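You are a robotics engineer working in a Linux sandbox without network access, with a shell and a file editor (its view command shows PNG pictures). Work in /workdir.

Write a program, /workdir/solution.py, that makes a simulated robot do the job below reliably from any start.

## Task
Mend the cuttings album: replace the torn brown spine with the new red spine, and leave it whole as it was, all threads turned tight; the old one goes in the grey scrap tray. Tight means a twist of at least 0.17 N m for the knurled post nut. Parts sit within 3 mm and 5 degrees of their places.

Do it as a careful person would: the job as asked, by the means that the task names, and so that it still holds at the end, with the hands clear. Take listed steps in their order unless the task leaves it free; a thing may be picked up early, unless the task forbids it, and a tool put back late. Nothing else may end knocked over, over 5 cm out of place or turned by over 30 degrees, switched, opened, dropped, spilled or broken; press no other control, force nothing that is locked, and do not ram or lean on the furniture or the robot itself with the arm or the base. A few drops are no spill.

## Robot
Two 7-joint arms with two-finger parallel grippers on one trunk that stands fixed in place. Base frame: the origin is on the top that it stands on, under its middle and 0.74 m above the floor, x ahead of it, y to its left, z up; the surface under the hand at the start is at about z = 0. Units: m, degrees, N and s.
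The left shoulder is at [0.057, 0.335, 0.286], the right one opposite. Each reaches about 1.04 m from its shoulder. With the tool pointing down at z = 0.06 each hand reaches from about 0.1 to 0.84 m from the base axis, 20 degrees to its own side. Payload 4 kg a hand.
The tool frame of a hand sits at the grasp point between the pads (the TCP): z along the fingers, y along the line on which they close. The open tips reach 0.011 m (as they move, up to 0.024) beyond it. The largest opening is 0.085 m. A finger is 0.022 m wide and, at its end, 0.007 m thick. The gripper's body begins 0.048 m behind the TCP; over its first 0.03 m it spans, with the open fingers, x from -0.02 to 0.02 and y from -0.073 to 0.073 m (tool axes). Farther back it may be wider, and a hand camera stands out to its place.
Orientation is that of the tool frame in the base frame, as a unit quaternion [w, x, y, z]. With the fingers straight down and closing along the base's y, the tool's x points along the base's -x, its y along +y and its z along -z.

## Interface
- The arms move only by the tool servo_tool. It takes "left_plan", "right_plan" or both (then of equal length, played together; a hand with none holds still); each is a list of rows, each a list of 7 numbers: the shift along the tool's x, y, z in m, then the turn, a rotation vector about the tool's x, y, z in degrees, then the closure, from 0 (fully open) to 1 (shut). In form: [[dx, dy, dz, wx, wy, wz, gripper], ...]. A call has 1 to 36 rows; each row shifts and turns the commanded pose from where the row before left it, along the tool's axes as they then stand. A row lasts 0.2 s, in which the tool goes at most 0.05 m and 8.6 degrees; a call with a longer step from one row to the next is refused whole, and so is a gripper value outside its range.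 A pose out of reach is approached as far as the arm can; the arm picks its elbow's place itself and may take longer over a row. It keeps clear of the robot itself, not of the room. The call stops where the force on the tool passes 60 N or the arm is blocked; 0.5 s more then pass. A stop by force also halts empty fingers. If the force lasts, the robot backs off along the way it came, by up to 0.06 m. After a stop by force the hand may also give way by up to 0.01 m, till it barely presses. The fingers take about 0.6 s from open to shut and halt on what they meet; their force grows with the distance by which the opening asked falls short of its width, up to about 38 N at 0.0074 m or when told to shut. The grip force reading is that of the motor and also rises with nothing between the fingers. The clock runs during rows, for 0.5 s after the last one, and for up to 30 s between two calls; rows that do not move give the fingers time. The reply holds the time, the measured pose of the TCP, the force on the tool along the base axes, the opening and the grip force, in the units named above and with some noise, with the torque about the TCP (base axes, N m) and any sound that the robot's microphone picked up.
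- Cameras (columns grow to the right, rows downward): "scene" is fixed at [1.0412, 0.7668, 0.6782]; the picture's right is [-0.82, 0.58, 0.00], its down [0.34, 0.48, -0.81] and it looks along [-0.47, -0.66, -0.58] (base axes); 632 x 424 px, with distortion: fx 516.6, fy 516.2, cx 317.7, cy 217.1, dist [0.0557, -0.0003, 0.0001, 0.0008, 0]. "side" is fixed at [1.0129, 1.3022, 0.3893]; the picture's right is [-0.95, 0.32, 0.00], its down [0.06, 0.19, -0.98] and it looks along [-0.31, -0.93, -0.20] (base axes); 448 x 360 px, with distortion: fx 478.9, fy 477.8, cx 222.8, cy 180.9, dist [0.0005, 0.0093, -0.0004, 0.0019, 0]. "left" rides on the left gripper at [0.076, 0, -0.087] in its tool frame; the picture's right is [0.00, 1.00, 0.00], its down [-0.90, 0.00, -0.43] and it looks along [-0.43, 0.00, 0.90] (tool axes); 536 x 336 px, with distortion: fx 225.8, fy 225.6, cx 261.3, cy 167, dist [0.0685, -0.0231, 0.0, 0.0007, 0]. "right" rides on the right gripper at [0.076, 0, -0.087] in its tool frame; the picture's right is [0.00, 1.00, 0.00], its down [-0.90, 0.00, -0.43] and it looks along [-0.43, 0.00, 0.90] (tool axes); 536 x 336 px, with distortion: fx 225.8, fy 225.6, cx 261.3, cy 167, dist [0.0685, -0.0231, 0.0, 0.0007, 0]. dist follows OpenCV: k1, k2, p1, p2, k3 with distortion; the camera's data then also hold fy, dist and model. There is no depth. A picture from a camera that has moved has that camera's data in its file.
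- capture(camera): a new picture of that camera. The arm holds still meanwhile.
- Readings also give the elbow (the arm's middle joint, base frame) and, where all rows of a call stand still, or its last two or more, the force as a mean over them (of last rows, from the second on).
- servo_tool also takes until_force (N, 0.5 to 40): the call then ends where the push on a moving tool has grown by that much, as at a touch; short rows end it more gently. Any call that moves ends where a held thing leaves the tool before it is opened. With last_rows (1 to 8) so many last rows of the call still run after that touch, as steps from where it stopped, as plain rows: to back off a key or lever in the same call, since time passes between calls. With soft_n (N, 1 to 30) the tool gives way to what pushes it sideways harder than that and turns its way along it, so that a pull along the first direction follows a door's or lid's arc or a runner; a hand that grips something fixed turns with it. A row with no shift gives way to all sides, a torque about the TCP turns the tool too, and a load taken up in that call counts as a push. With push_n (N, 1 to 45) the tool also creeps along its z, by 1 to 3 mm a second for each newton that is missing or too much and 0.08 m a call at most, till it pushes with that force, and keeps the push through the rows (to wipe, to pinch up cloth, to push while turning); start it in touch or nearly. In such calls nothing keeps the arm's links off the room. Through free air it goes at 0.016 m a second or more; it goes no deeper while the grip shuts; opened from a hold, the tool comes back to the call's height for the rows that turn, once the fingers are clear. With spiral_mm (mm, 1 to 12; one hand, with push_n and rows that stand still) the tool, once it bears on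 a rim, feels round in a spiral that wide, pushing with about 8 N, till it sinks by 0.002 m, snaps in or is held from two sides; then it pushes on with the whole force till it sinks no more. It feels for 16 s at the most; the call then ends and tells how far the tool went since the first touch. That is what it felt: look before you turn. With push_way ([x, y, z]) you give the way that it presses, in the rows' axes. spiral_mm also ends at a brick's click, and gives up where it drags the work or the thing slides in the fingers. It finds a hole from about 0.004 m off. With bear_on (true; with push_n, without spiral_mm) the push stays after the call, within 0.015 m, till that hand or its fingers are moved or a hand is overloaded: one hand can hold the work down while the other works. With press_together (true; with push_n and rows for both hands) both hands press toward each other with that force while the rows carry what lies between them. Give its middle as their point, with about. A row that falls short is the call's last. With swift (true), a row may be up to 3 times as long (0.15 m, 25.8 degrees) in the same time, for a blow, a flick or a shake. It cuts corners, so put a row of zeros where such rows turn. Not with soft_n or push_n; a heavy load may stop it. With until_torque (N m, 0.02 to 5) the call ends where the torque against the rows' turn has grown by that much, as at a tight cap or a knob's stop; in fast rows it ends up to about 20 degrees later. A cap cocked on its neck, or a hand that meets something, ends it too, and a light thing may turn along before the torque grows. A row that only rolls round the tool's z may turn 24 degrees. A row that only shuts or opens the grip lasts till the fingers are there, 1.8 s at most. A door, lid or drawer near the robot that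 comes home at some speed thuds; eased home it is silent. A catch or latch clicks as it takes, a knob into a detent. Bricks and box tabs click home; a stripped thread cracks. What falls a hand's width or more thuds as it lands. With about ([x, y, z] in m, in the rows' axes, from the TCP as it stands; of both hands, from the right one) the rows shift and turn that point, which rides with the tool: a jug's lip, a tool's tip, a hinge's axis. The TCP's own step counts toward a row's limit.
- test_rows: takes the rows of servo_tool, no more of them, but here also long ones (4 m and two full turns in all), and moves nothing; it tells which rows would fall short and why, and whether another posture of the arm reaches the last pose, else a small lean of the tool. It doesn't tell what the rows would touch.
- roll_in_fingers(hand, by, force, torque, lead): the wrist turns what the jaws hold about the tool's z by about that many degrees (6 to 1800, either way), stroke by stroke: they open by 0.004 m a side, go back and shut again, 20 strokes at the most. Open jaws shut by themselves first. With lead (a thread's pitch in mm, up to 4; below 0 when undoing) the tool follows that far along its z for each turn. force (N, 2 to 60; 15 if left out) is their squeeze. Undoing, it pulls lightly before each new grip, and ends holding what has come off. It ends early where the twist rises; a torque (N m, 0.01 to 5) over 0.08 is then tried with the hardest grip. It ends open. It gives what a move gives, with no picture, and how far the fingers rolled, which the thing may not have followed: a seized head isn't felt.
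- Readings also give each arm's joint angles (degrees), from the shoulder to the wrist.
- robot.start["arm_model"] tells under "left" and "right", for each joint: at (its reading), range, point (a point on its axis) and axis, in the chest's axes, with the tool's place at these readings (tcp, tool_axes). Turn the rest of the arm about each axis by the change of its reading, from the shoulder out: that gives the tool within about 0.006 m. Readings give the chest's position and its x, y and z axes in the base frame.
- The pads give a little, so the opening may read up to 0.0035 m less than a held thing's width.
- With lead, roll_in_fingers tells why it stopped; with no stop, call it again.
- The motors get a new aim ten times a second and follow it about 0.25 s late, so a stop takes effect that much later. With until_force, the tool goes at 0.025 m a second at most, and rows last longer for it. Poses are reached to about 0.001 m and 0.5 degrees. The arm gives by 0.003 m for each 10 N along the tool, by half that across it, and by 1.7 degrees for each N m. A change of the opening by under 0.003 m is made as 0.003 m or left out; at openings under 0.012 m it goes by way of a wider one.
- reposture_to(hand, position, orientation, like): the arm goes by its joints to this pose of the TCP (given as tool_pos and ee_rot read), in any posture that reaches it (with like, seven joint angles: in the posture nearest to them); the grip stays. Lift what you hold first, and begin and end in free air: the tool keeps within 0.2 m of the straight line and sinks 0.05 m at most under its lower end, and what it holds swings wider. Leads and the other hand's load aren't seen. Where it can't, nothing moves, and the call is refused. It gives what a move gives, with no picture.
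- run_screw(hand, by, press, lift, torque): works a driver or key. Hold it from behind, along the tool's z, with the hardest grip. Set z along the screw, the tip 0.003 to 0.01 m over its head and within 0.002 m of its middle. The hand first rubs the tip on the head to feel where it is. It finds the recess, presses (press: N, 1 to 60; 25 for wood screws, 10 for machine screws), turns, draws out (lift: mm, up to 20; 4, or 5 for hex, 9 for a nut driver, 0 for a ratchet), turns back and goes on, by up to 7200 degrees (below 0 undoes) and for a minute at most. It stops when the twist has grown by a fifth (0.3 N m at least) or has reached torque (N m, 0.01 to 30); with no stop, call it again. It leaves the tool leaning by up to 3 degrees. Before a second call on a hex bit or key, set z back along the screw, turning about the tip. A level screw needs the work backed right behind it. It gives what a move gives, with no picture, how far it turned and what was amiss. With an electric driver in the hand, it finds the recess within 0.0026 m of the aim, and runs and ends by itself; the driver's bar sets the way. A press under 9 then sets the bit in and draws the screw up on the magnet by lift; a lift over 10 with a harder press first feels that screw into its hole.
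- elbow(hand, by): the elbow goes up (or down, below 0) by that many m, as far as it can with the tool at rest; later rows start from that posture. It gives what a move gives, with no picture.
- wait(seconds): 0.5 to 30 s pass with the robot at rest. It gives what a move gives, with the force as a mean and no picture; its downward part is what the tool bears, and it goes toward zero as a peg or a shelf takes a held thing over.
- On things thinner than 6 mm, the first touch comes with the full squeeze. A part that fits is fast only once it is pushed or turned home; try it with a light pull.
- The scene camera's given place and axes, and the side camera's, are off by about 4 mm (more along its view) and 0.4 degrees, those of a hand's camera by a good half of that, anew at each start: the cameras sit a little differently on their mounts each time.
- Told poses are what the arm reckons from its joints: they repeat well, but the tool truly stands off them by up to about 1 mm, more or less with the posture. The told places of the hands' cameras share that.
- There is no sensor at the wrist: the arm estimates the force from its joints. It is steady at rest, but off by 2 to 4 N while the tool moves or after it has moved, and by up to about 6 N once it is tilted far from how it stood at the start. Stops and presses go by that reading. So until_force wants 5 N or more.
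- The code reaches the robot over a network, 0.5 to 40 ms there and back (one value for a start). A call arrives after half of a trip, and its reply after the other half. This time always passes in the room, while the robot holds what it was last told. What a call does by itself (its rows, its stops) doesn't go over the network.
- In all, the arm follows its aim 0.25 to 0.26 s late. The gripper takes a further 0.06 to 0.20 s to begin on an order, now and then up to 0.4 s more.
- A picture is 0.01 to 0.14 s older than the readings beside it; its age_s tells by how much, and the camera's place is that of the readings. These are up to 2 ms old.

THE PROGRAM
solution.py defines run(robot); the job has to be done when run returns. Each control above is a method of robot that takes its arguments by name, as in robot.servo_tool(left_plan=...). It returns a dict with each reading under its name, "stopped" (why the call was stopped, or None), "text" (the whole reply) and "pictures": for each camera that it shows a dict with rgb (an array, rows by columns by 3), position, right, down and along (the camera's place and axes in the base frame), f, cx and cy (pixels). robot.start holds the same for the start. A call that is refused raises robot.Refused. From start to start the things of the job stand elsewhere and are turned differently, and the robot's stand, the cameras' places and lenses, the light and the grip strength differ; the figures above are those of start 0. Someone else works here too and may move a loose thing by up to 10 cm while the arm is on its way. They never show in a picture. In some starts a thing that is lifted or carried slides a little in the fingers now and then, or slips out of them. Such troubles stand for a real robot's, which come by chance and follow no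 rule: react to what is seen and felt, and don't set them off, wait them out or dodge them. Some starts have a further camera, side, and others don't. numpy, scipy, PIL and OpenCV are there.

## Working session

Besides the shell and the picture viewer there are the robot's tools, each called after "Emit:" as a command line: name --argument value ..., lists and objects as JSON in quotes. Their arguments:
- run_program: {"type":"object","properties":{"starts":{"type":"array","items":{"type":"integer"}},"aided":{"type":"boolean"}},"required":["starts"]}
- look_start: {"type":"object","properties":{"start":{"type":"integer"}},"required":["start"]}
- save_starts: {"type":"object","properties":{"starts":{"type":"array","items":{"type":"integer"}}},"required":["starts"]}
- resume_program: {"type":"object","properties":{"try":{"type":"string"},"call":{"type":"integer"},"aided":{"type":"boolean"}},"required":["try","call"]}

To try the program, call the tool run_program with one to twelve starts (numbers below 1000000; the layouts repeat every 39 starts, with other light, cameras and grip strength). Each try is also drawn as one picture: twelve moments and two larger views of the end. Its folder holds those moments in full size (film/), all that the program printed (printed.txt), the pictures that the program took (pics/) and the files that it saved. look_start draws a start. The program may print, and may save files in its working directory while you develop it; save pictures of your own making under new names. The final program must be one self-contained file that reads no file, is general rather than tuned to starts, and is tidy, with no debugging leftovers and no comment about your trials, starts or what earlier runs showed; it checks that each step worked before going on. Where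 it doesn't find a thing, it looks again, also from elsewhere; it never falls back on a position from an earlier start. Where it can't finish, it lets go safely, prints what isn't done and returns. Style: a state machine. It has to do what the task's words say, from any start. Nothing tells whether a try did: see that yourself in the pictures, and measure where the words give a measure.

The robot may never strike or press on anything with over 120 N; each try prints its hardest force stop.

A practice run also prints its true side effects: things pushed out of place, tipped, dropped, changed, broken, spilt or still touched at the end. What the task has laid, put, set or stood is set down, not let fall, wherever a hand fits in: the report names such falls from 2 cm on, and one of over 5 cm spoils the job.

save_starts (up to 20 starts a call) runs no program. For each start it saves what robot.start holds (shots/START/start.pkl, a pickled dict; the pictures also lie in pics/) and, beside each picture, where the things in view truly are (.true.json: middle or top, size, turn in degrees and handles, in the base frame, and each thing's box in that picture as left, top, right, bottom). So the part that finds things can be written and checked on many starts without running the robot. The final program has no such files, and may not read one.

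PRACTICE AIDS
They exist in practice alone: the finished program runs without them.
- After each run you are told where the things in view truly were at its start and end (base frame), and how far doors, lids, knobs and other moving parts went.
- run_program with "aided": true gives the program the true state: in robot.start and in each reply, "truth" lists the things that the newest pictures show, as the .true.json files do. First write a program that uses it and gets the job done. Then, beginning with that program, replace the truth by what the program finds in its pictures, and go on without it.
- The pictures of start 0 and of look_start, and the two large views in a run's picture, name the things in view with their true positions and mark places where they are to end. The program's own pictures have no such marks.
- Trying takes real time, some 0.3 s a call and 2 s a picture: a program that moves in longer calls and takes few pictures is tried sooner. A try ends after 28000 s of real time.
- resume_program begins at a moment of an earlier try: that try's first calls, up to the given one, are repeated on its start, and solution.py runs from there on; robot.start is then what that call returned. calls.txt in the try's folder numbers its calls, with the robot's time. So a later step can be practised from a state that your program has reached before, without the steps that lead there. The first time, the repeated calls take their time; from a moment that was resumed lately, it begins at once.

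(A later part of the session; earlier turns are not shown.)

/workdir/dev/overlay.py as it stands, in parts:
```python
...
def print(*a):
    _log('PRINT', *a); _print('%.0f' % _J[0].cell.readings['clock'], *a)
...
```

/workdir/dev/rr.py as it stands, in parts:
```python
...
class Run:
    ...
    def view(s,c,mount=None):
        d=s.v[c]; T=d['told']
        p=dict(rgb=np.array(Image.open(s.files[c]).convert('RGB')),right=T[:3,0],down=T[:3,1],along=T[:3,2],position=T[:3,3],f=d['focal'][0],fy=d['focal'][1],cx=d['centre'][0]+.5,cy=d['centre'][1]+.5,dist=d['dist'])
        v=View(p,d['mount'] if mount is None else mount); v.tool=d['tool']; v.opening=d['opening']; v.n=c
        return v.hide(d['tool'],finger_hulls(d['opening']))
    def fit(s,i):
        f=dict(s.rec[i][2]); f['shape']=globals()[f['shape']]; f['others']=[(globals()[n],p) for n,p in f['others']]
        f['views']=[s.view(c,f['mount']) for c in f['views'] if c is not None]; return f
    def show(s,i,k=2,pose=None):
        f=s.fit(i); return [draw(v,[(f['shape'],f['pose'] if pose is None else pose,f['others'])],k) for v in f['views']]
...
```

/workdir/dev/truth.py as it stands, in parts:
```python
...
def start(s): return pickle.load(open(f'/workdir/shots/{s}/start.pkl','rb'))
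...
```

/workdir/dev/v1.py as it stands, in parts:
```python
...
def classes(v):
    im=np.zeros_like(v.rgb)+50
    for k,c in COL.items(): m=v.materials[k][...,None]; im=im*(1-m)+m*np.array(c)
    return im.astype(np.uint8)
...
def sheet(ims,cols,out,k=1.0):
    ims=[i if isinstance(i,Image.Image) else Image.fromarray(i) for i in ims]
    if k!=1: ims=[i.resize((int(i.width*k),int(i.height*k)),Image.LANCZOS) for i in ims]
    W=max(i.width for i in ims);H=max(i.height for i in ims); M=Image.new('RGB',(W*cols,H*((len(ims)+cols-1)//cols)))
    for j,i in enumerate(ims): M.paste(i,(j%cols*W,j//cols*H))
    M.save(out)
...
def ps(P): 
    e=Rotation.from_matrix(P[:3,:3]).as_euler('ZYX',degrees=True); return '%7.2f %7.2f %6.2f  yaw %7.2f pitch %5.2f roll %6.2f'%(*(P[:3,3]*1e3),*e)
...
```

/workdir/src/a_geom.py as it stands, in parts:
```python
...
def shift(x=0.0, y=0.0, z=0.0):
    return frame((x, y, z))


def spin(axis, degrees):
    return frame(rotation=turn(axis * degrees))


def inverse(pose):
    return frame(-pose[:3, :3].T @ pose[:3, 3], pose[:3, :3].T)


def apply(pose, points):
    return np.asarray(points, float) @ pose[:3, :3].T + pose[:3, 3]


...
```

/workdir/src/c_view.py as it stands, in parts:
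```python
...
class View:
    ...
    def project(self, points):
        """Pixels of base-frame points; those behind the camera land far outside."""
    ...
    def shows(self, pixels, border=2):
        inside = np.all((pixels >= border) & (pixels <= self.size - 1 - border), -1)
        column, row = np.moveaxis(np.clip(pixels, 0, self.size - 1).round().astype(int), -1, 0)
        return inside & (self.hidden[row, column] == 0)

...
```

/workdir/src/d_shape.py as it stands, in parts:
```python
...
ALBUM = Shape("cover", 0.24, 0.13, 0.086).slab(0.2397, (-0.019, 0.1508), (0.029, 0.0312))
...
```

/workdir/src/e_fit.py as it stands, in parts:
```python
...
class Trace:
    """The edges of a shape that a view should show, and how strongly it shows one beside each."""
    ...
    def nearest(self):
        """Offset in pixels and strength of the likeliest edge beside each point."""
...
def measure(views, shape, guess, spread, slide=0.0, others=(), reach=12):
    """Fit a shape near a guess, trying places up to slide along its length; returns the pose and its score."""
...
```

```bash
cd /workdir; sed -n 1,200p runs/015_start64/log.txt | grep -n -B6 -A3 "fit66 " ; cat > tmp/t2.py <<'E'
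exec(open('/workdir/dev/rr.py').read())
ims=[]
for name,i in (('015_start64',66),('015_start69',162)):
    R=Run(name); T={c:d for k,c,d in R.rec if k=='truth'}; f=R.fit(i); d=R.rec[i][2]
    tr=[t for t in T[d['views'][-1]] if 'album block' in t['name']][0]
    A=shift(*tr['centre'][:2])@spin(Z,tr['yaw'])@shift(y=-.066)
    print(ps(A),ps(f['guess']),ps(f['pose']),f['score'])
    p,s=measure(f['views'],ALBUM,A,[.003,.003,.0005,0,0,1.5],0,f['others'],9); print(ps(inverse(A)@p),s)
    ims+=R.show(i,2,p)
sheet(ims,1,'/workdir/tmp/a.png')
E
python3 tmp/t2.py
```

```text
47- 543.1 #160    fit60 album loose 1.00 d 0.3 0.0 0.0 y0.1 p0.0 r0.0
48- 543.1 #160    fit61 bar hand 1.00 d 0.0 0.3 0.1 y0.1 p0.5 r0.9
49- 543.1 #160   held clamp bar True 0.0 0.3 -17.8 y0.1 p0.5 r0.9 w18.0
50- 547.7 #166    fit64 bar hand 1.00 d -0.1 -0.1 -0.2 y-0.1 p-0.2 r0.1
51- 547.7 #166   held clamp bar True -0.1 0.2 -18.0 y0.0 p0.3 r1.0 w18.0
52- 547.7 #166    fit65 album loose 0.41 d 0.3 0.1 0.0 y-0.1 p0.0 r0.0
53: 547.7 #166    fit66 album loose 0.41 d -15.1 0.1 0.0 y-0.3 p0.0 r0.0
54- 547.7 #166   identify album False loose 333.7 203.4 0.0 y164.8 p0.0 r0.0
55- 551.4 #174    fit74 bar hand 1.00 d 0.0 -0.0 -0.1 y-0.1 p-0.0 r-0.1
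56- 551.4 #174   held clamp bar True -0.1 0.2 -18.0 y-0.0 p0.2 r1.0 w18.0
 335.19  202.44   0.00  yaw  164.00 pitch  0.00 roll   0.00  318.87  207.37   0.00  yaw  165.00 pitch  0.00 roll   0.00  333.44  203.34   0.00  yaw  164.69 pitch  0.00 roll   0.00 0.40957764224826126
   1.98   -0.40  -0.07  yaw    0.73 pitch  0.00 roll   0.00 0.41179551066930836
 657.75  -53.92   0.00  yaw  105.00 pitch  0.00 roll   0.00  656.58   -5.09   0.00  yaw  126.00 pitch  0.00 roll   0.00  670.77  -21.70   0.00  yaw  122.54 pitch  0.00 roll   0.00 0.2780365097121963
  -0.09   -1.32  -0.25  yaw    0.18 pitch  0.00 roll   0.00 0.4084823301118977
```

View /workdir/tmp/a.png

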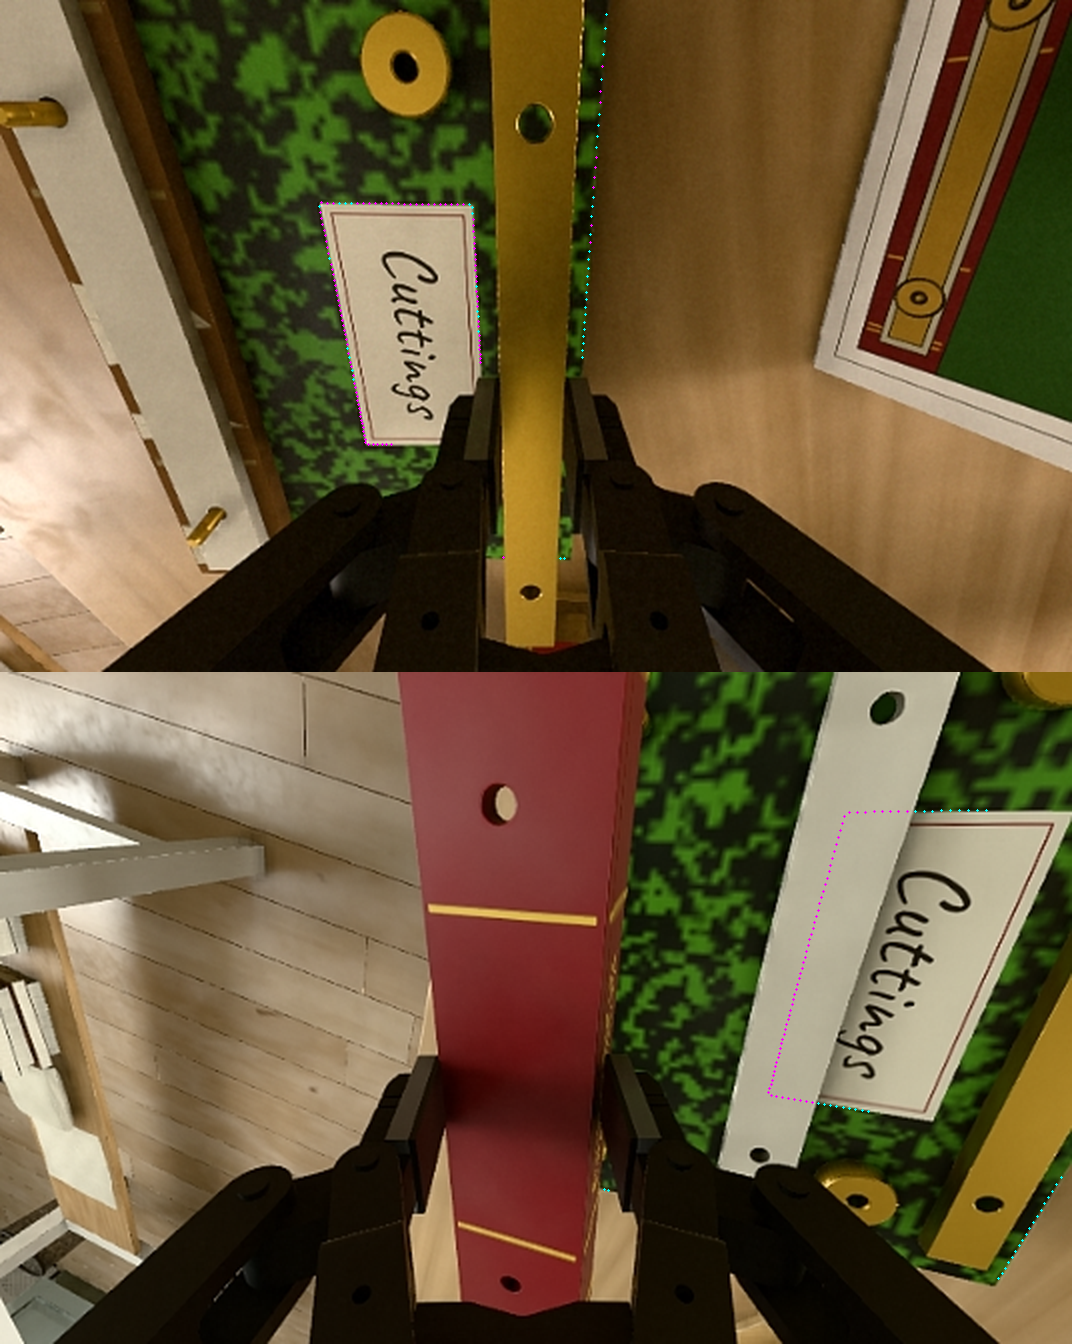

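```bash
cd /workdir; cat > tmp/t2.py <<'E'
exec(open('/workdir/dev/rr.py').read())
ims=[]
for name,i in (('015_start64',66),):
    R=Run(name); T={c:d for k,c,d in R.rec if k=='truth'}; f=R.fit(i); d=R.rec[i][2]
    tr=[t for t in T[d['views'][-1]] if 'album block' in t['name']][0]; print(tr)
    A=R.fit(60)['pose']
    for zs in (.0005,.002,.005):
        p,s=measure(f['views'],ALBUM,A,[.003,.003,zs,0,0,1.5],0,f['others'],9); print(ps(inverse(A)@p),s)
    p,s=measure(f['views'],ALBUM,A,[.003,.003,.0005,0,0,1.5],0,f['others'],9)
    t=Trace(f['views'][0],ALBUM,p,4,f['others']); m,w=t.nearest()
    for j in range(0,len(m),5): print(t.kinds[j],apply(inverse(p),t.points[j]).round(3),round(m[j],2),round(w[j],2))
    ims+=[classes(f['views'][0])]
    print(ps(f['mount']))
sheet(ims,1,'/workdir/tmp/a.png',1.5)
E
python3 tmp/t2.py; grep -n "calibrated" runs/015_start64/log.txt;  grep -n "^16[0-9] " runs/015_start64/moves.txt | cut -c1-220
```

```text
{'name': 'green album block', 'centre': [0.317, 0.139, 0.03], 'size': [0.24, 0.17, 0.06], 'yaw': 164.0, 'tilt': 0, 'foot_top_z': [0.0, 0.06]}
   0.32    0.13  -0.05  yaw   -0.02 pitch  0.00 roll   0.00 0.40538420091254207
   0.26    0.09  -0.18  yaw   -0.09 pitch  0.00 roll   0.00 0.3989496172155582
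   0.28    0.09  -0.19  yaw   -0.07 pitch  0.00 roll   0.00 0.39872425522286326
side [-0.1    0.151  0.031] 0.16 0.29
side [-0.085  0.151  0.031] -0.3 0.88
side [-0.07   0.151  0.031] 0.46 0.75
side [-0.055  0.151  0.031] -1.05 0.66
side [-0.04   0.151  0.031] -0.13 0.87
side [-0.025  0.151  0.031] 0.37 0.89
side [-0.01   0.151  0.031] -0.3 0.73
side [0.004 0.151 0.031] 0.24 0.69
side [-0.049  0.061  0.032] -0.26 0.19
side [-0.039  0.061  0.032] -0.3 0.1
side [-0.03   0.061  0.032] -0.25 0.11
side [-0.02   0.061  0.032] -0.09 0.1
side [-0.01   0.061  0.032] -0.08 0.1
side [0.    0.061 0.032] -0.17 0.12
side [0.01  0.061 0.032] -0.05 0.1
side [0.02  0.061 0.032] -0.03 0.1
side [0.03  0.061 0.032] 0.01 0.1
side [0.039 0.061 0.032] -0.01 0.1
side [0.049 0.061 0.032] 0.08 0.1
across [-0.05   0.069  0.032] 0.17 0.19
across [-0.05   0.079  0.032] 0.17 0.1
across [-0.05   0.089  0.032] -0.17 0.1
across [-0.05   0.099  0.032] -0.14 0.14
across [-0.05   0.108  0.032] -0.05 0.1
side [-0.043  0.111  0.032] -0.36 0.1
side [-0.034  0.111  0.032] -0.3 0.1
side [-0.024  0.111  0.032] -0.16 0.1
side [-0.014  0.111  0.032] -0.16 0.14
side [-0.004  0.111  0.032] -0.23 0.17
side [0.006 0.111 0.032] -0.23 0.1
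across [0.05  0.066 0.032] -0.01 0.1
  -2.59    0.44  -1.70  yaw    0.04 pitch  0.00 roll  -0.05
4:  23.0 #24   calibrated right -2.6 0.4 -1.7 y0.0 p0.0 r-0.0 | album 334.5 202.7 0.0 y164.5 p0.0 r0.0
7:  51.5 #47   calibrated left 1.2 1.2 2.3 y-0.0 p-0.1 r0.2 | album 333.2 202.6 0.0 y164.7 p0.0 r0.0
140:161 544.7 servo r n4 | 299.3 76.5 97.0 y164.6 p-0.6 r-1.2 | e -0.0 0.5 0.8 y0.1 p-0.1 r0.3 | J [ 71  36  19 100 -17  46 -60] el [ 0.15 -0.1   0.63] F [2.6, -1.4, -1.5] w18.0 ["right joints allow a turn about the tool
141:162 545.4 servo r n1 | 300.6 77.8 97.9 y164.6 p-0.4 r-1.2 | e 0.9 -1.1 -0.1 y0.1 p0.1 r0.3 | J [ 71  36  19 100 -17  46 -60] el [ 0.15 -0.1   0.62] F [1.5, -1.5, -1.3] w18.0 ["right joints allow a turn about the tool
142:163 546.2 servo r n1 | 299.1 77.0 98.0 y164.6 p-0.2 r-0.8 | e -0.4 0.1 -0.2 y0.1 p0.3 r-0.1 | J [ 72  36  19 100 -16  46 -60] el [ 0.14 -0.09  0.62] F [1.7, -2.1, -1.4] w18.0 ["right joints allow a turn about the too
143:164 546.9 servo r n1 | 299.2 77.2 98.5 y165.1 p-0.7 r-0.6 | e -0.3 -0.1 -0.7 y-0.4 p-0.2 r-0.3 | J [ 71  36  19  99 -16  47 -60] el [ 0.15 -0.09  0.62] F [1.6, -1.9, -1.6] w18.0 ["right joints allow a turn about the 
144:165 547.7 servo r n1 | 299.0 76.6 97.2 y164.6 p-0.4 r-1.2 | e -0.4 0.5 0.6 y0.1 p0.1 r0.3 | J [ 71  36  19 100 -17  46 -60] el [ 0.14 -0.1   0.62] F [1.5, -0.8, -1.0] w18.0 ["right joints allow a turn about the tool'
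```

View /workdir/tmp/a.png

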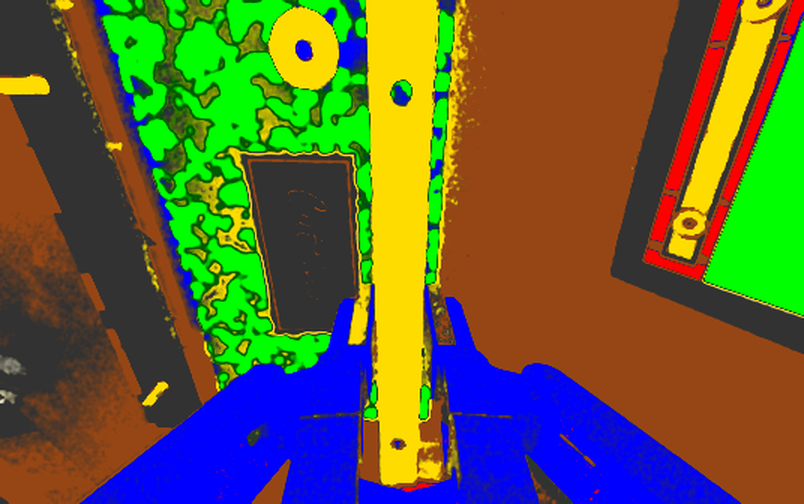

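```bash
cd /workdir; cat > tmp/t3.py <<'E'
exec(open('/workdir/dev/rr.py').read())
import multiprocessing as mp
def est(rgb):
    red, green, blue = np.moveaxis(np.log(cv2.GaussianBlur(rgb, (0, 0), 0.7) + 8), -1, 0)
    warm, yellow = red - green, green - blue
    wood = (warm > 0.08) & (warm < 0.45) & (yellow > 0.1) & (yellow < 0.65) & (green > 4.3) & (rgb[..., 0] < 250)
    table = [0.2, 0.33, 5.0]
    if wood.mean() > 0.03:
        wood &= green >= np.percentile(green[wood], 40)
        table = [np.median(channel[wood]) for channel in (warm, yellow, green)]
    return table,np.dstack([warm,yellow,green])
def one(name):
    R=Run(name); T={c:d for k,c,d in R.rec if k=='truth'}; out=[]
    for c in R.v:
        if c not in R.files: continue
        v=R.view(c); t,L=est(v.rgb)
        tr=[x for x in T.get(c,[]) if 'album block' in x['name']]
        lab=wd=[np.nan]*3
        if tr:
            A=shift(*tr[0]['centre'][:2])@spin(Z,tr[0]['yaw'])@shift(y=-.066)
            def at(P):
                px=v.project(apply(A,P)); ok=v.shows(px,4); px=px[ok].round().astype(int)
                return np.median(L[px[:,1],px[:,0]],0) if ok.sum()>10 else [np.nan]*3
            lab=at([(x,y,.032) for x in np.arange(-.045,.046,.005) for y in np.arange(.08,.108,.004)])
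            wd=at([(s*x,y,0) for s in (1,-1) for x in np.arange(.14,.18,.01) for y in np.arange(0,.15,.01)])
        out.append((R.v[c]['side'],c,t,lab,wd))
    return name,out
if __name__=='__main__':
    names=[os.path.basename(d) for d in sorted(glob.glob('/workdir/runs/015*'))]
    with mp.Pool(2) as p: D=dict(p.map(one,names,1))
    pickle.dump(D,open('/workdir/tmp/col.pkl','wb'))
    for n,out in D.items():
        for side in('left','right'):
            o=[x for x in out if x[0]==side]
            if len(o)<5: continue
            f=lambda k:' | '.join(' '.join('%.2f'%q for q in np.nanpercentile([x[k][j] for x in o],[3,50,97])) for j in range(3))
            print(n[4:],side[0],len(o),'est',f(2),'  wood',f(4),'  label',f(3))
E
python3 tmp/t3.py
```

```text
start39 l 63 est 0.19 0.21 0.23 | 0.20 0.26 0.34 | 5.08 5.22 5.29   wood 0.06 0.22 0.52 | 0.07 0.32 1.25 | 4.34 5.16 5.51   label 0.00 0.06 0.09 | 0.08 0.11 0.13 | 5.32 5.49 5.57
start39 r 5 est 0.16 0.16 0.18 | 0.24 0.25 0.29 | 5.20 5.23 5.29   wood 0.14 0.16 0.18 | 0.22 0.29 0.35 | 5.03 5.20 5.29   label 0.01 0.02 0.02 | 0.08 0.09 0.09 | 5.44 5.48 5.49
start41 l 62 est 0.20 0.24 0.26 | 0.21 0.31 0.35 | 5.15 5.26 5.30   wood 0.09 0.24 0.82 | 0.05 0.33 0.47 | 4.14 5.22 5.45   label 0.00 0.07 0.10 | 0.11 0.13 0.15 | 5.38 5.50 5.57
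start41 r 9 est 0.23 0.25 0.26 | 0.30 0.35 0.37 | 5.19 5.24 5.26   wood 0.11 0.22 0.39 | 0.33 0.37 0.60 | 4.57 5.17 5.28   label 0.00 0.00 0.06 | 0.02 0.09 0.13 | 5.50 5.57 5.57
start43 l 61 est 0.14 0.17 0.21 | 0.20 0.27 0.36 | 4.79 5.04 5.16   wood 0.03 0.19 0.90 | 0.05 0.34 0.74 | 3.77 4.86 5.26   label 0.03 0.04 0.05 | 0.13 0.14 0.15 | 4.99 5.25 5.36
start43 r 11 est 0.14 0.16 0.17 | 0.23 0.27 0.30 | 5.08 5.17 5.29   wood 0.11 0.16 0.36 | 0.29 0.38 0.68 | 4.29 4.82 5.01   label 0.01 0.02 0.03 | 0.10 0.11 0.13 | 5.27 5.45 5.51
start44 l 69 est 0.18 0.20 0.23 | 0.23 0.28 0.36 | 4.81 4.99 5.10   wood 0.05 0.22 0.92 | 0.07 0.36 0.80 | 3.78 4.77 5.25   label 0.06 0.07 0.07 | 0.13 0.14 0.15 | 5.03 5.20 5.31
start44 r 5 est 0.18 0.19 0.20 | 0.25 0.28 0.30 | 5.05 5.08 5.20   wood 0.20 0.21 0.22 | 0.33 0.35 0.59 | 4.50 4.71 5.01   label 0.05 0.05 0.05 | 0.11 0.11 0.11 | 5.33 5.37 5.48
start48 l 94 est 0.20 0.22 0.24 | 0.29 0.34 0.38 | 5.16 5.26 5.31   wood 0.07 0.22 0.54 | 0.14 0.35 0.46 | 4.49 5.20 5.44   label 0.01 0.07 0.08 | 0.14 0.16 0.17 | 5.40 5.47 5.56
start48 r 65 est 0.20 0.23 0.25 | 0.27 0.31 0.35 | 5.12 5.23 5.28   wood 0.22 0.26 0.40 | 0.36 0.39 0.54 | 4.42 4.97 5.16   label 0.07 0.09 0.10 | 0.14 0.15 0.17 | 5.35 5.42 5.49
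start50 l 48 est 0.16 0.19 0.23 | 0.18 0.24 0.36 | 4.83 5.02 5.23   wood 0.04 0.19 1.14 | -0.05 0.31 1.05 | 3.72 4.96 5.31   label 0.04 0.05 0.06 | 0.09 0.10 0.11 | 5.16 5.39 5.51
start50 r 23 est 0.12 0.14 0.15 | 0.20 0.25 0.28 | 4.78 4.86 4.98   wood 0.08 0.14 0.21 | -0.00 0.28 0.40 | 2.63 4.63 4.93   label -0.01 -0.01 0.30 | 0.06 0.06 0.48 | 2.76 5.23 5.29
start57 l 12 est 0.19 0.25 0.28 | 0.22 0.32 0.40 | 4.84 5.01 5.12   wood 0.24 0.27 1.38 | 0.19 0.41 0.52 | 3.38 4.84 4.96   label 0.11 0.11 0.13 | 0.17 0.17 0.19 | 5.05 5.24 5.36
start57 r 64 est 0.17 0.22 0.24 | 0.22 0.33 0.39 | 4.95 5.05 5.17   wood 0.07 0.24 1.06 | 0.14 0.39 0.93 | 3.85 4.90 5.34   label 0.07 0.08 0.09 | 0.15 0.17 0.18 | 5.12 5.34 5.47
start61 l 11 est 0.17 0.18 0.21 | 0.26 0.28 0.37 | 4.78 4.97 5.04   wood 0.10 0.23 0.37 | 0.38 0.43 0.72 | 4.27 4.69 4.87   label 0.05 0.05 0.07 | 0.15 0.15 0.18 | 4.93 5.19 5.24
start61 r 63 est 0.18 0.20 0.23 | 0.28 0.31 0.41 | 4.72 4.85 5.00   wood 0.04 0.23 1.57 | 0.07 0.44 1.61 | 3.16 4.63 5.22   label 0.05 0.06 0.08 | 0.14 0.15 0.18 | 4.78 5.03 5.22
start64 l 21 est 0.18 0.19 0.23 | 0.23 0.27 0.36 | 4.77 4.88 4.97   wood 0.06 0.25 0.28 | 0.38 0.44 0.62 | 4.42 4.65 4.84   label 0.07 0.08 0.09 | 0.15 0.16 0.18 | 4.97 5.15 5.18
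start64 r 76 est 0.10 0.22 0.26 | 0.18 0.31 0.44 | 4.83 4.95 5.16   wood 0.09 0.27 0.98 | 0.17 0.66 1.24 | 3.83 4.79 5.16   label 0.09 0.10 0.11 | 0.18 0.18 0.21 | 4.97 5.15 5.28
start65 l 70 est 0.15 0.16 0.18 | 0.23 0.26 0.32 | 5.08 5.18 5.29   wood 0.02 0.17 0.26 | 0.09 0.31 0.46 | 4.61 5.11 5.47   label 0.02 0.03 0.03 | 0.10 0.11 0.13 | 5.35 5.43 5.50
start65 r 5 est 0.14 0.15 0.16 | 0.24 0.28 0.30 | 5.12 5.18 5.30   wood 0.11 0.14 0.16 | 0.26 0.32 0.44 | 4.72 4.98 5.11   label 0.01 0.01 0.01 | 0.09 0.10 0.10 | 5.40 5.43 5.54
start69 l 112 est 0.14 0.17 0.20 | 0.23 0.32 0.39 | 4.83 4.99 5.13   wood 0.17 0.19 0.22 | 0.34 0.40 0.46 | 4.74 4.90 5.00   label 0.03 0.03 0.04 | 0.15 0.16 0.17 | 5.16 5.32 5.44
start69 r 33 est 0.16 0.18 0.21 | 0.27 0.33 0.42 | 4.74 4.89 5.02   wood 0.03 0.18 0.28 | 0.14 0.38 0.99 | 4.56 4.83 5.12   label 0.04 0.05 0.10 | 0.15 0.17 0.26 | 4.87 5.17 5.33
start71 l 53 est 0.17 0.22 0.26 | 0.25 0.33 0.46 | 4.77 4.91 5.17   wood 0.06 0.23 1.13 | 0.11 0.39 1.23 | 3.71 4.88 5.27   label 0.07 0.07 0.08 | 0.16 0.17 0.18 | 5.07 5.23 5.33
start71 r 30 est 0.19 0.23 0.23 | 0.25 0.35 0.39 | 5.05 5.13 5.23   wood 0.17 0.23 0.25 | 0.30 0.41 0.49 | 4.92 5.03 5.25   label 0.06 0.07 0.08 | 0.15 0.16 0.17 | 5.38 5.44 5.50
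```

```bash
cd /workdir; cat > tmp/t4.py <<'E'
exec(open('/workdir/tmp/t3.py').read().split("if __name__")[0])
D=pickle.load(open('/workdir/tmp/col.pkl','rb'))
for n,out in D.items():
    for side in('left','right'):
        o=[x for x in out if x[0]==side]
        f=sorted(glob.glob(f'/workdir/runs/{n}/pics/*_{side}.png'),key=lambda f:int(os.path.basename(f).split('_')[0]))[0]
        t,_=est(np.array(Image.open(f).convert('RGB')).astype(np.float32))
        lab=np.nanmedian([x[3] for x in o],0); med=np.median([x[2] for x in o],0); cal=np.median([x[2] for x in o[1:5]],0)
        print(n[4:],side[0],'start-label',np.round(t-lab,2),'cal-label',np.round(cal-lab,2),'median-label',np.round(med-lab,2),'label',lab.round(2))
E
python3 tmp/t4.py; cat dev/ev2.py
```

```text
start39 l start-label [ 0.16  0.17 -0.25] cal-label [ 0.16  0.2  -0.27] median-label [ 0.15  0.15 -0.27] label [0.06 0.11 5.49]
start39 r start-label [ 0.16  0.19 -0.33] cal-label [ 0.14  0.15 -0.24] median-label [ 0.14  0.16 -0.25] label [0.02 0.09 5.48]
start41 l start-label [ 0.17  0.18 -0.24] cal-label [ 0.17  0.18 -0.24] median-label [ 0.17  0.18 -0.24] label [0.07 0.13 5.5 ]
start41 r start-label [ 0.26  0.27 -0.38] cal-label [ 0.25  0.26 -0.33] median-label [ 0.25  0.25 -0.33] label [0.   0.09 5.57]
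start43 l start-label [ 0.14  0.15 -0.17] cal-label [ 0.14  0.17 -0.24] median-label [ 0.13  0.13 -0.21] label [0.04 0.14 5.25]
start43 r start-label [ 0.13  0.16 -0.22] cal-label [ 0.14  0.16 -0.29] median-label [ 0.14  0.16 -0.28] label [0.02 0.11 5.45]
start44 l start-label [ 0.14  0.17 -0.27] cal-label [ 0.14  0.17 -0.22] median-label [ 0.13  0.14 -0.21] label [0.07 0.14 5.2 ]
start44 r start-label [ 0.14  0.17 -0.35] cal-label [ 0.14  0.16 -0.28] median-label [ 0.14  0.17 -0.29] label [0.05 0.11 5.37]
start48 l start-label [ 0.15  0.16 -0.21] cal-label [ 0.15  0.18 -0.22] median-label [ 0.15  0.18 -0.21] label [0.07 0.16 5.47]
start48 r start-label [ 0.13  0.16 -0.21] cal-label [ 0.15  0.17 -0.16] median-label [ 0.14  0.16 -0.19] label [0.09 0.15 5.42]
start50 l start-label [ 0.15  0.17 -0.3 ] cal-label [ 0.16  0.21 -0.36] median-label [ 0.14  0.14 -0.37] label [0.05 0.1  5.39]
start50 r start-label [ 0.15  0.19 -0.38] cal-label [ 0.15  0.19 -0.37] median-label [ 0.15  0.18 -0.37] label [-0.01  0.06  5.23]
start57 l start-label [ 0.14  0.16 -0.28] cal-label [ 0.15  0.2  -0.34] median-label [ 0.13  0.15 -0.24] label [0.11 0.17 5.24]
start57 r start-label [ 0.15  0.19 -0.23] cal-label [ 0.14  0.2  -0.32] median-label [ 0.14  0.16 -0.3 ] label [0.08 0.17 5.34]
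start61 l start-label [ 0.16  0.14 -0.22] cal-label [ 0.14  0.17 -0.26] median-label [ 0.12  0.13 -0.22] label [0.05 0.15 5.19]
start61 r start-label [ 0.14  0.17 -0.21] cal-label [ 0.15  0.21 -0.23] median-label [ 0.14  0.16 -0.18] label [0.06 0.15 5.03]
start64 l start-label [ 0.12  0.12 -0.32] cal-label [ 0.13  0.16 -0.25] median-label [ 0.11  0.11 -0.27] label [0.08 0.16 5.15]
start64 r start-label [ 0.1   0.09 -0.18] cal-label [ 0.14  0.17 -0.32] median-label [ 0.12  0.13 -0.2 ] label [0.1  0.18 5.15]
start65 l start-label [ 0.14  0.16 -0.21] cal-label [ 0.14  0.18 -0.27] median-label [ 0.13  0.15 -0.25] label [0.03 0.11 5.43]
start65 r start-label [ 0.14  0.18 -0.29] cal-label [ 0.14  0.17 -0.21] median-label [ 0.14  0.18 -0.25] label [0.01 0.1  5.43]
start69 l start-label [ 0.13  0.16 -0.21] cal-label [ 0.15  0.19 -0.33] median-label [ 0.14  0.17 -0.33] label [0.03 0.16 5.32]
start69 r start-label [ 0.14  0.19 -0.29] cal-label [ 0.14  0.18 -0.33] median-label [ 0.13  0.16 -0.28] label [0.05 0.17 5.17]
start71 l start-label [ 0.16  0.2  -0.16] cal-label [ 0.17  0.23 -0.38] median-label [ 0.15  0.16 -0.32] label [0.07 0.17 5.23]
start71 r start-label [ 0.14  0.18 -0.3 ] cal-label [ 0.15  0.19 -0.31] median-label [ 0.15  0.19 -0.31] label [0.07 0.16 5.44]
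import pickle,numpy as np,collections
D=[d for d in pickle.load(open('/workdir/tmp/ev.pkl','rb')) if d['e']]
def ok(d): e=d['e']; return np.hypot(*e[:2])<(5 if d['shape']=='TRAY' or 'SPINE' in d['shape'] else 3.5) and abs(e[3])<2.5
def bad(d): e=d['e']; return np.hypot(*e[:2])>(9 if d['shape']=='TRAY' or 'SPINE' in d['shape'] else 5) or abs(e[3])>5
def rule(d,p):
    w=np.array([min(1,n/15) for n,_ in d['g'].values()]); m=np.array([max(s,.02) for _,s in d['g'].values()])
    return ((w*m**p).sum()/max(w.sum(),1e-9))**(1/p)*min(1,w.sum()/1.5) if w.sum() else 0
if __name__=='__main__':
  for sh in sorted({d['shape'] for d in D}):
    G=[d for d in D if d['shape']==sh and ok(d)]; B=[d for d in D if d['shape']==sh and bad(d)]
    for p in(1,.01,-1):
        g=np.array([rule(d,p) for d in G]); b=np.sort([rule(d,p) for d in B] or [0])
        print(sh[:5],p,len(G),len(B),'good %',np.percentile(g,[0,1,3,10,50]).round(2),'bad top',b[::-1][[0,min(2,len(b)-1),len(b)//10]].round(2))
```

```bash
cd /workdir; cat > tmp/t5.py <<'E'
exec(open('/workdir/tmp/t3.py').read().split("if __name__")[0])
def est2(rgb,q=70):
    red, green, blue = np.moveaxis(np.log(cv2.GaussianBlur(rgb, (0, 0), 0.7) + 8), -1, 0)
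    warm, yellow = red - green, green - blue
    wood = (warm > 0.06) & (warm < 0.4) & (yellow > 0.1) & (yellow < 0.65) & (green > 4.3) & (rgb[..., 0] < 250)
    fr=wood.mean()
    wood &= np.abs(warm-np.percentile(warm[wood],q))<0.07
    wood &= green >= np.percentile(green[wood], 40)
    return np.array([np.median(channel[wood]) for channel in (warm, yellow, green)]),fr
D=pickle.load(open('/workdir/tmp/col.pkl','rb'))
for n,out in D.items():
    for side in('left','right'):
        o=[x for x in out if x[0]==side]
        f=sorted(glob.glob(f'/workdir/runs/{n}/pics/*_{side}.png'),key=lambda f:int(os.path.basename(f).split('_')[0]))[0]
        rgb=np.array(Image.open(f).convert('RGB')).astype(np.float32)
        t,fr=est2(rgb)
        lab=np.nanmedian([x[3] for x in o],0)
        print(n[4:],side[0],'old',np.round(est(rgb)[0]-lab,2),'new',np.round(t-lab,2),'%.2f'%fr)
for s in range(39):
    S=pickle.load(open(f'/workdir/shots/{s}/start.pkl','rb')); r=[]
    for cam in('left','right','scene'):
        rgb=S['pictures'][cam]['rgb'].astype(np.float32); t,fr=est2(rgb); r.append('%s %s d%s %.2f'%(cam[0],t.round(2),(t-est(rgb)[0]).round(2),fr))
    print(s,*r)
E
python3 tmp/t5.py
```

```text
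start39 l old [ 0.16  0.17 -0.25] new [ 0.16  0.17 -0.25] 0.67
start39 r old [ 0.16  0.19 -0.33] new [ 0.16  0.19 -0.33] 0.59
start41 l old [ 0.17  0.18 -0.24] new [ 0.18  0.2  -0.26] 0.52
start41 r old [ 0.26  0.27 -0.38] new [ 0.26  0.27 -0.37] 0.30
start43 l old [ 0.14  0.15 -0.17] new [ 0.14  0.16 -0.16] 0.61
start43 r old [ 0.13  0.16 -0.22] new [ 0.14  0.18 -0.24] 0.54
start44 l old [ 0.14  0.17 -0.27] new [ 0.14  0.18 -0.27] 0.60
start44 r old [ 0.14  0.17 -0.35] new [ 0.16  0.2  -0.38] 0.51
start48 l old [ 0.15  0.16 -0.21] new [ 0.15  0.17 -0.21] 0.69
start48 r old [ 0.13  0.16 -0.21] new [ 0.15  0.18 -0.23] 0.63
start50 l old [ 0.15  0.17 -0.3 ] new [ 0.15  0.17 -0.29] 0.71
start50 r old [ 0.15  0.19 -0.38] new [ 0.15  0.19 -0.37] 0.57
start57 l old [ 0.14  0.16 -0.28] new [ 0.15  0.19 -0.31] 0.69
start57 r old [ 0.15  0.19 -0.23] new [ 0.15  0.19 -0.23] 0.68
start61 l old [ 0.16  0.14 -0.22] new [ 0.16  0.17 -0.2 ] 0.63
start61 r old [ 0.14  0.17 -0.21] new [ 0.15  0.2  -0.24] 0.35
start64 l old [ 0.12  0.12 -0.32] new [ 0.15  0.22 -0.35] 0.68
start64 r old [ 0.1   0.09 -0.18] new [ 0.15  0.24 -0.32] 0.54
start65 l old [ 0.14  0.16 -0.21] new [ 0.14  0.16 -0.2 ] 0.65
start65 r old [ 0.14  0.18 -0.29] new [ 0.15  0.18 -0.3 ] 0.56
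start69 l old [ 0.13  0.16 -0.21] new [ 0.14  0.17 -0.21] 0.66
start69 r old [ 0.14  0.19 -0.29] new [ 0.15  0.2  -0.31] 0.51
start71 l old [ 0.16  0.2  -0.16] new [ 0.16  0.2  -0.15] 0.69
start71 r old [ 0.14  0.18 -0.3 ] new [ 0.15  0.19 -0.29] 0.63
0 l [0.28 0.4  5.07] d[0.   0.01 0.05] 0.61 r [0.23 0.37 4.89] d[ 0.01  0.02 -0.03] 0.57 s [0.29 0.42 4.93] d[0.01 0.04 0.08] 0.45
1 l [0.17 0.3  5.14] d[0. 0. 0.] 0.67 r [0.19 0.29 5.12] d[0. 0. 0.] 0.57 s [0.17 0.33 5.18] d[0. 0. 0.] 0.52
2 l [0.13 0.26 5.07] d[0. 0. 0.] 0.65 r [0.14 0.27 5.05] d[ 0.    0.02 -0.02] 0.53 s [0.15 0.22 4.96] d[ 0.01  0.02 -0.01] 0.67
3 l [0.18 0.25 5.05] d[0. 0. 0.] 0.56 r [0.19 0.26 5.2 ] d[0.   0.01 0.  ] 0.56 s [0.18 0.29 5.04] d[ 0.01  0.02 -0.  ] 0.58
4 l [0.29 0.34 5.2 ] d[ 0.01  0.02 -0.01] 0.18 r [0.18 0.2  5.19] d[ 0.  0. -0.] 0.49 s [0.2  0.24 5.13] d[ 0.    0.01 -0.01] 0.55
5 l [0.18 0.33 5.31] d[0. 0. 0.] 0.47 r [0.17 0.32 5.28] d[ 0.01  0.01 -0.01] 0.58 s [0.18 0.31 5.24] d[ 0.    0.01 -0.  ] 0.63
6 l [0.3  0.46 5.1 ] d[0. 0. 0.] 0.58 r [0.24 0.41 5.21] d[0.01 0.03 0.02] 0.24 s [0.29 0.46 5.04] d[0.06 0.11 0.03] 0.69
7 l [0.23 0.33 5.2 ] d[0.01 0.01 0.01] 0.65 r [0.2  0.31 5.12] d[ 0.01  0.04 -0.02] 0.59 s [0.2  0.33 5.16] d[0.01 0.03 0.03] 0.59
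8 l [0.24 0.34 4.96] d[ 0.    0.01 -0.01] 0.67 r [0.21 0.31 5.03] d[0. 0. 0.] 0.55 s [0.18 0.33 4.88] d[ 0.    0.01 -0.01] 0.55
9 l [0.19 0.33 5.02] d[ 0.  0. -0.] 0.66 r [0.19 0.33 5.07] d[ 0.01  0.01 -0.01] 0.56 s [0.26 0.39 4.97] d[ 0.05  0.14 -0.04] 0.78
10 l [0.18 0.31 5.09] d[0. 0. 0.] 0.61 r [0.24 0.34 4.89] d[ 0.02  0.04 -0.04] 0.53 s [0.21 0.33 4.94] d[ 0.01  0.02 -0.03] 0.54
11 l [0.25 0.43 5.07] d[0.01 0.02 0.07] 0.65 r [0.27 0.41 4.98] d[ 0.01  0.02 -0.02] 0.67 s [0.24 0.43 4.99] d[0.01 0.02 0.04] 0.56
12 l [0.27 0.4  5.08] d[0.01 0.02 0.06] 0.58 r [0.2  0.35 4.73] d[ 0.02  0.06 -0.07] 0.49 s [0.24 0.4  4.76] d[ 0.06  0.12 -0.11] 0.57
13 l [0.29 0.43 5.06] d[0.01 0.02 0.04] 0.51 r [0.25 0.39 4.87] d[ 0.01  0.02 -0.05] 0.62 s [0.24 0.35 4.79] d[ 0.01  0.05 -0.04] 0.65
14 l [0.18 0.24 5.26] d[0.   0.   0.01] 0.64 r [0.16 0.24 5.13] d[ 0.01  0.01 -0.01] 0.56 s [0.17 0.23 5.07] d[ 0.01  0.02 -0.  ] 0.59
15 l [0.25 0.37 5.11] d[0. 0. 0.] 0.60 r [0.29 0.37 5.12] d[0.01 0.01 0.03] 0.50 s [0.3  0.41 5.06] d[0.01 0.03 0.03] 0.66
16 l [0.23 0.33 5.09] d[0.   0.01 0.01] 0.68 r [0.32 0.4  5.11] d[ 0.01  0.01 -0.  ] 0.53 s [0.24 0.3  4.86] d[ 0.04  0.07 -0.05] 0.75
17 l [0.25 0.37 4.94] d[0.02 0.02 0.01] 0.64 r [0.27 0.39 4.97] d[0.01 0.01 0.  ] 0.54 s [0.3  0.43 4.91] d[0.04 0.06 0.01] 0.69
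18 l [0.25 0.35 5.24] d[0.   0.   0.01] 0.54 r [0.25 0.38 5.26] d[0.   0.01 0.  ] 0.44 s [0.26 0.39 5.18] d[ 0.01  0.01 -0.01] 0.52
19 l [0.2  0.3  5.19] d[0.   0.   0.01] 0.64 r [0.24 0.36 5.11] d[ 0.01  0.05 -0.04] 0.62 s [0.24 0.37 5.03] d[ 0.01  0.01 -0.  ] 0.75
20 l [0.21 0.34 5.1 ] d[ 0.    0.01 -0.  ] 0.71 r [0.19 0.34 5.1 ] d[ 0.    0.01 -0.01] 0.67 s [0.19 0.34 4.98] d[ 0.    0.01 -0.01] 0.65
21 l [0.2  0.3  5.27] d[ 0.01  0.02 -0.01] 0.49 r [0.19 0.31 5.21] d[ 0.01  0.01 -0.02] 0.53 s [0.19 0.3  5.16] d[ 0.  0. -0.] 0.69
22 l [0.19 0.29 5.05] d[ 0.06  0.13 -0.03] 0.66 r [0.2  0.33 4.94] d[ 0.01  0.02 -0.01] 0.40 s [0.18 0.2  4.93] d[ 0.    0.01 -0.  ] 0.62
23 l [0.19 0.34 5.02] d[ 0.01  0.02 -0.01] 0.65 r [0.18 0.34 4.97] d[ 0.01  0.01 -0.01] 0.58 s [0.24 0.41 4.82] d[ 0.04  0.1  -0.06] 0.52
24 l [0.21 0.33 5.24] d[0.01 0.03 0.  ] 0.59 r [0.21 0.36 5.18] d[ 0.01  0.02 -0.02] 0.63 s [0.2  0.32 5.16] d[ 0.    0.02 -0.01] 0.66
25 l [0.21 0.31 5.16] d[ 0.06  0.13 -0.04] 0.66 r [0.24 0.32 5.03] d[ 0.01  0.02 -0.  ] 0.46 s [0.19 0.21 5.06] d[ 0.01  0.02 -0.01] 0.74
26 l [0.24 0.41 5.16] d[0.01 0.01 0.  ] 0.58 r [0.26 0.42 5.1 ] d[ 0.01  0.01 -0.02] 0.58 s [0.23 0.35 5.07] d[ 0.02  0.04 -0.01] 0.70
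27 l [0.26 0.34 5.17] d[0.01 0.01 0.  ] 0.51 r [0.22 0.32 5.16] d[0.01 0.01 0.01] 0.55 s [0.3  0.39 5.06] d[ 0.01  0.03 -0.03] 0.54
28 l [0.19 0.28 5.01] d[ 0.    0.01 -0.01] 0.65 r [0.17 0.31 5.07] d[ 0.01  0.01 -0.02] 0.60 s [0.18 0.32 4.95] d[ 0.01  0.01 -0.02] 0.63
29 l [0.18 0.26 5.17] d[0.   0.01 0.01] 0.69 r [0.17 0.25 5.19] d[ 0.01  0.02 -0.02] 0.57 s [0.19 0.23 5.14] d[0.01 0.02 0.  ] 0.66
30 l [0.24 0.43 5.13] d[0. 0. 0.] 0.52 r [0.2  0.41 4.99] d[ 0.01  0.03 -0.01] 0.55 s [0.29 0.45 4.79] d[ 0.05  0.12 -0.17] 0.65
31 l [0.2  0.28 5.12] d[0.   0.01 0.  ] 0.71 r [0.21 0.29 5.12] d[ 0.    0.01 -0.  ] 0.60 s [0.22 0.33 4.95] d[ 0.01  0.01 -0.02] 0.63
32 l [0.18 0.28 5.16] d[0.   0.01 0.  ] 0.71 r [0.18 0.29 5.25] d[0.   0.   0.01] 0.61 s [0.21 0.3  4.81] d[ 0.02  0.05 -0.  ] 0.65
33 l [0.21 0.22 4.97] d[0. 0. 0.] 0.66 r [0.27 0.35 5.06] d[ 0.01  0.01 -0.  ] 0.57 s [0.21 0.35 4.91] d[ 0.01  0.05 -0.04] 0.53
34 l [0.19 0.31 4.96] d[ 0.    0.01 -0.  ] 0.62 r [0.19 0.32 4.95] d[ 0.01  0.01 -0.02] 0.56 s [0.19 0.35 4.75] d[ 0.03  0.08 -0.14] 0.44
35 l [0.17 0.28 5.26] d[0.   0.01 0.  ] 0.58 r [0.14 0.22 5.17] d[0. 0. 0.] 0.53 s [0.15 0.27 5.03] d[ 0.  0. -0.] 0.55
36 l [0.21 0.38 4.92] d[0.01 0.02 0.07] 0.64 r [0.21 0.35 4.9 ] d[ 0.02  0.04 -0.04] 0.61 s [0.21 0.32 4.91] d[ 0.02  0.04 -0.02] 0.65
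37 l [0.18 0.38 5.05] d[ 0.01  0.02 -0.04] 0.65 r [0.26 0.43 5.07] d[ 0.    0.01 -0.02] 0.56 s [0.25 0.37 4.87] d[ 0.02  0.06 -0.06] 0.71
38 l [0.2  0.32 5.2 ] d[ 0.01  0.02 -0.03] 0.60 r [0.2  0.34 5.13] d[ 0.01  0.03 -0.03] 0.55 s [0.17 0.32 4.96] d[ 0.    0.01 -0.01] 0.61
```

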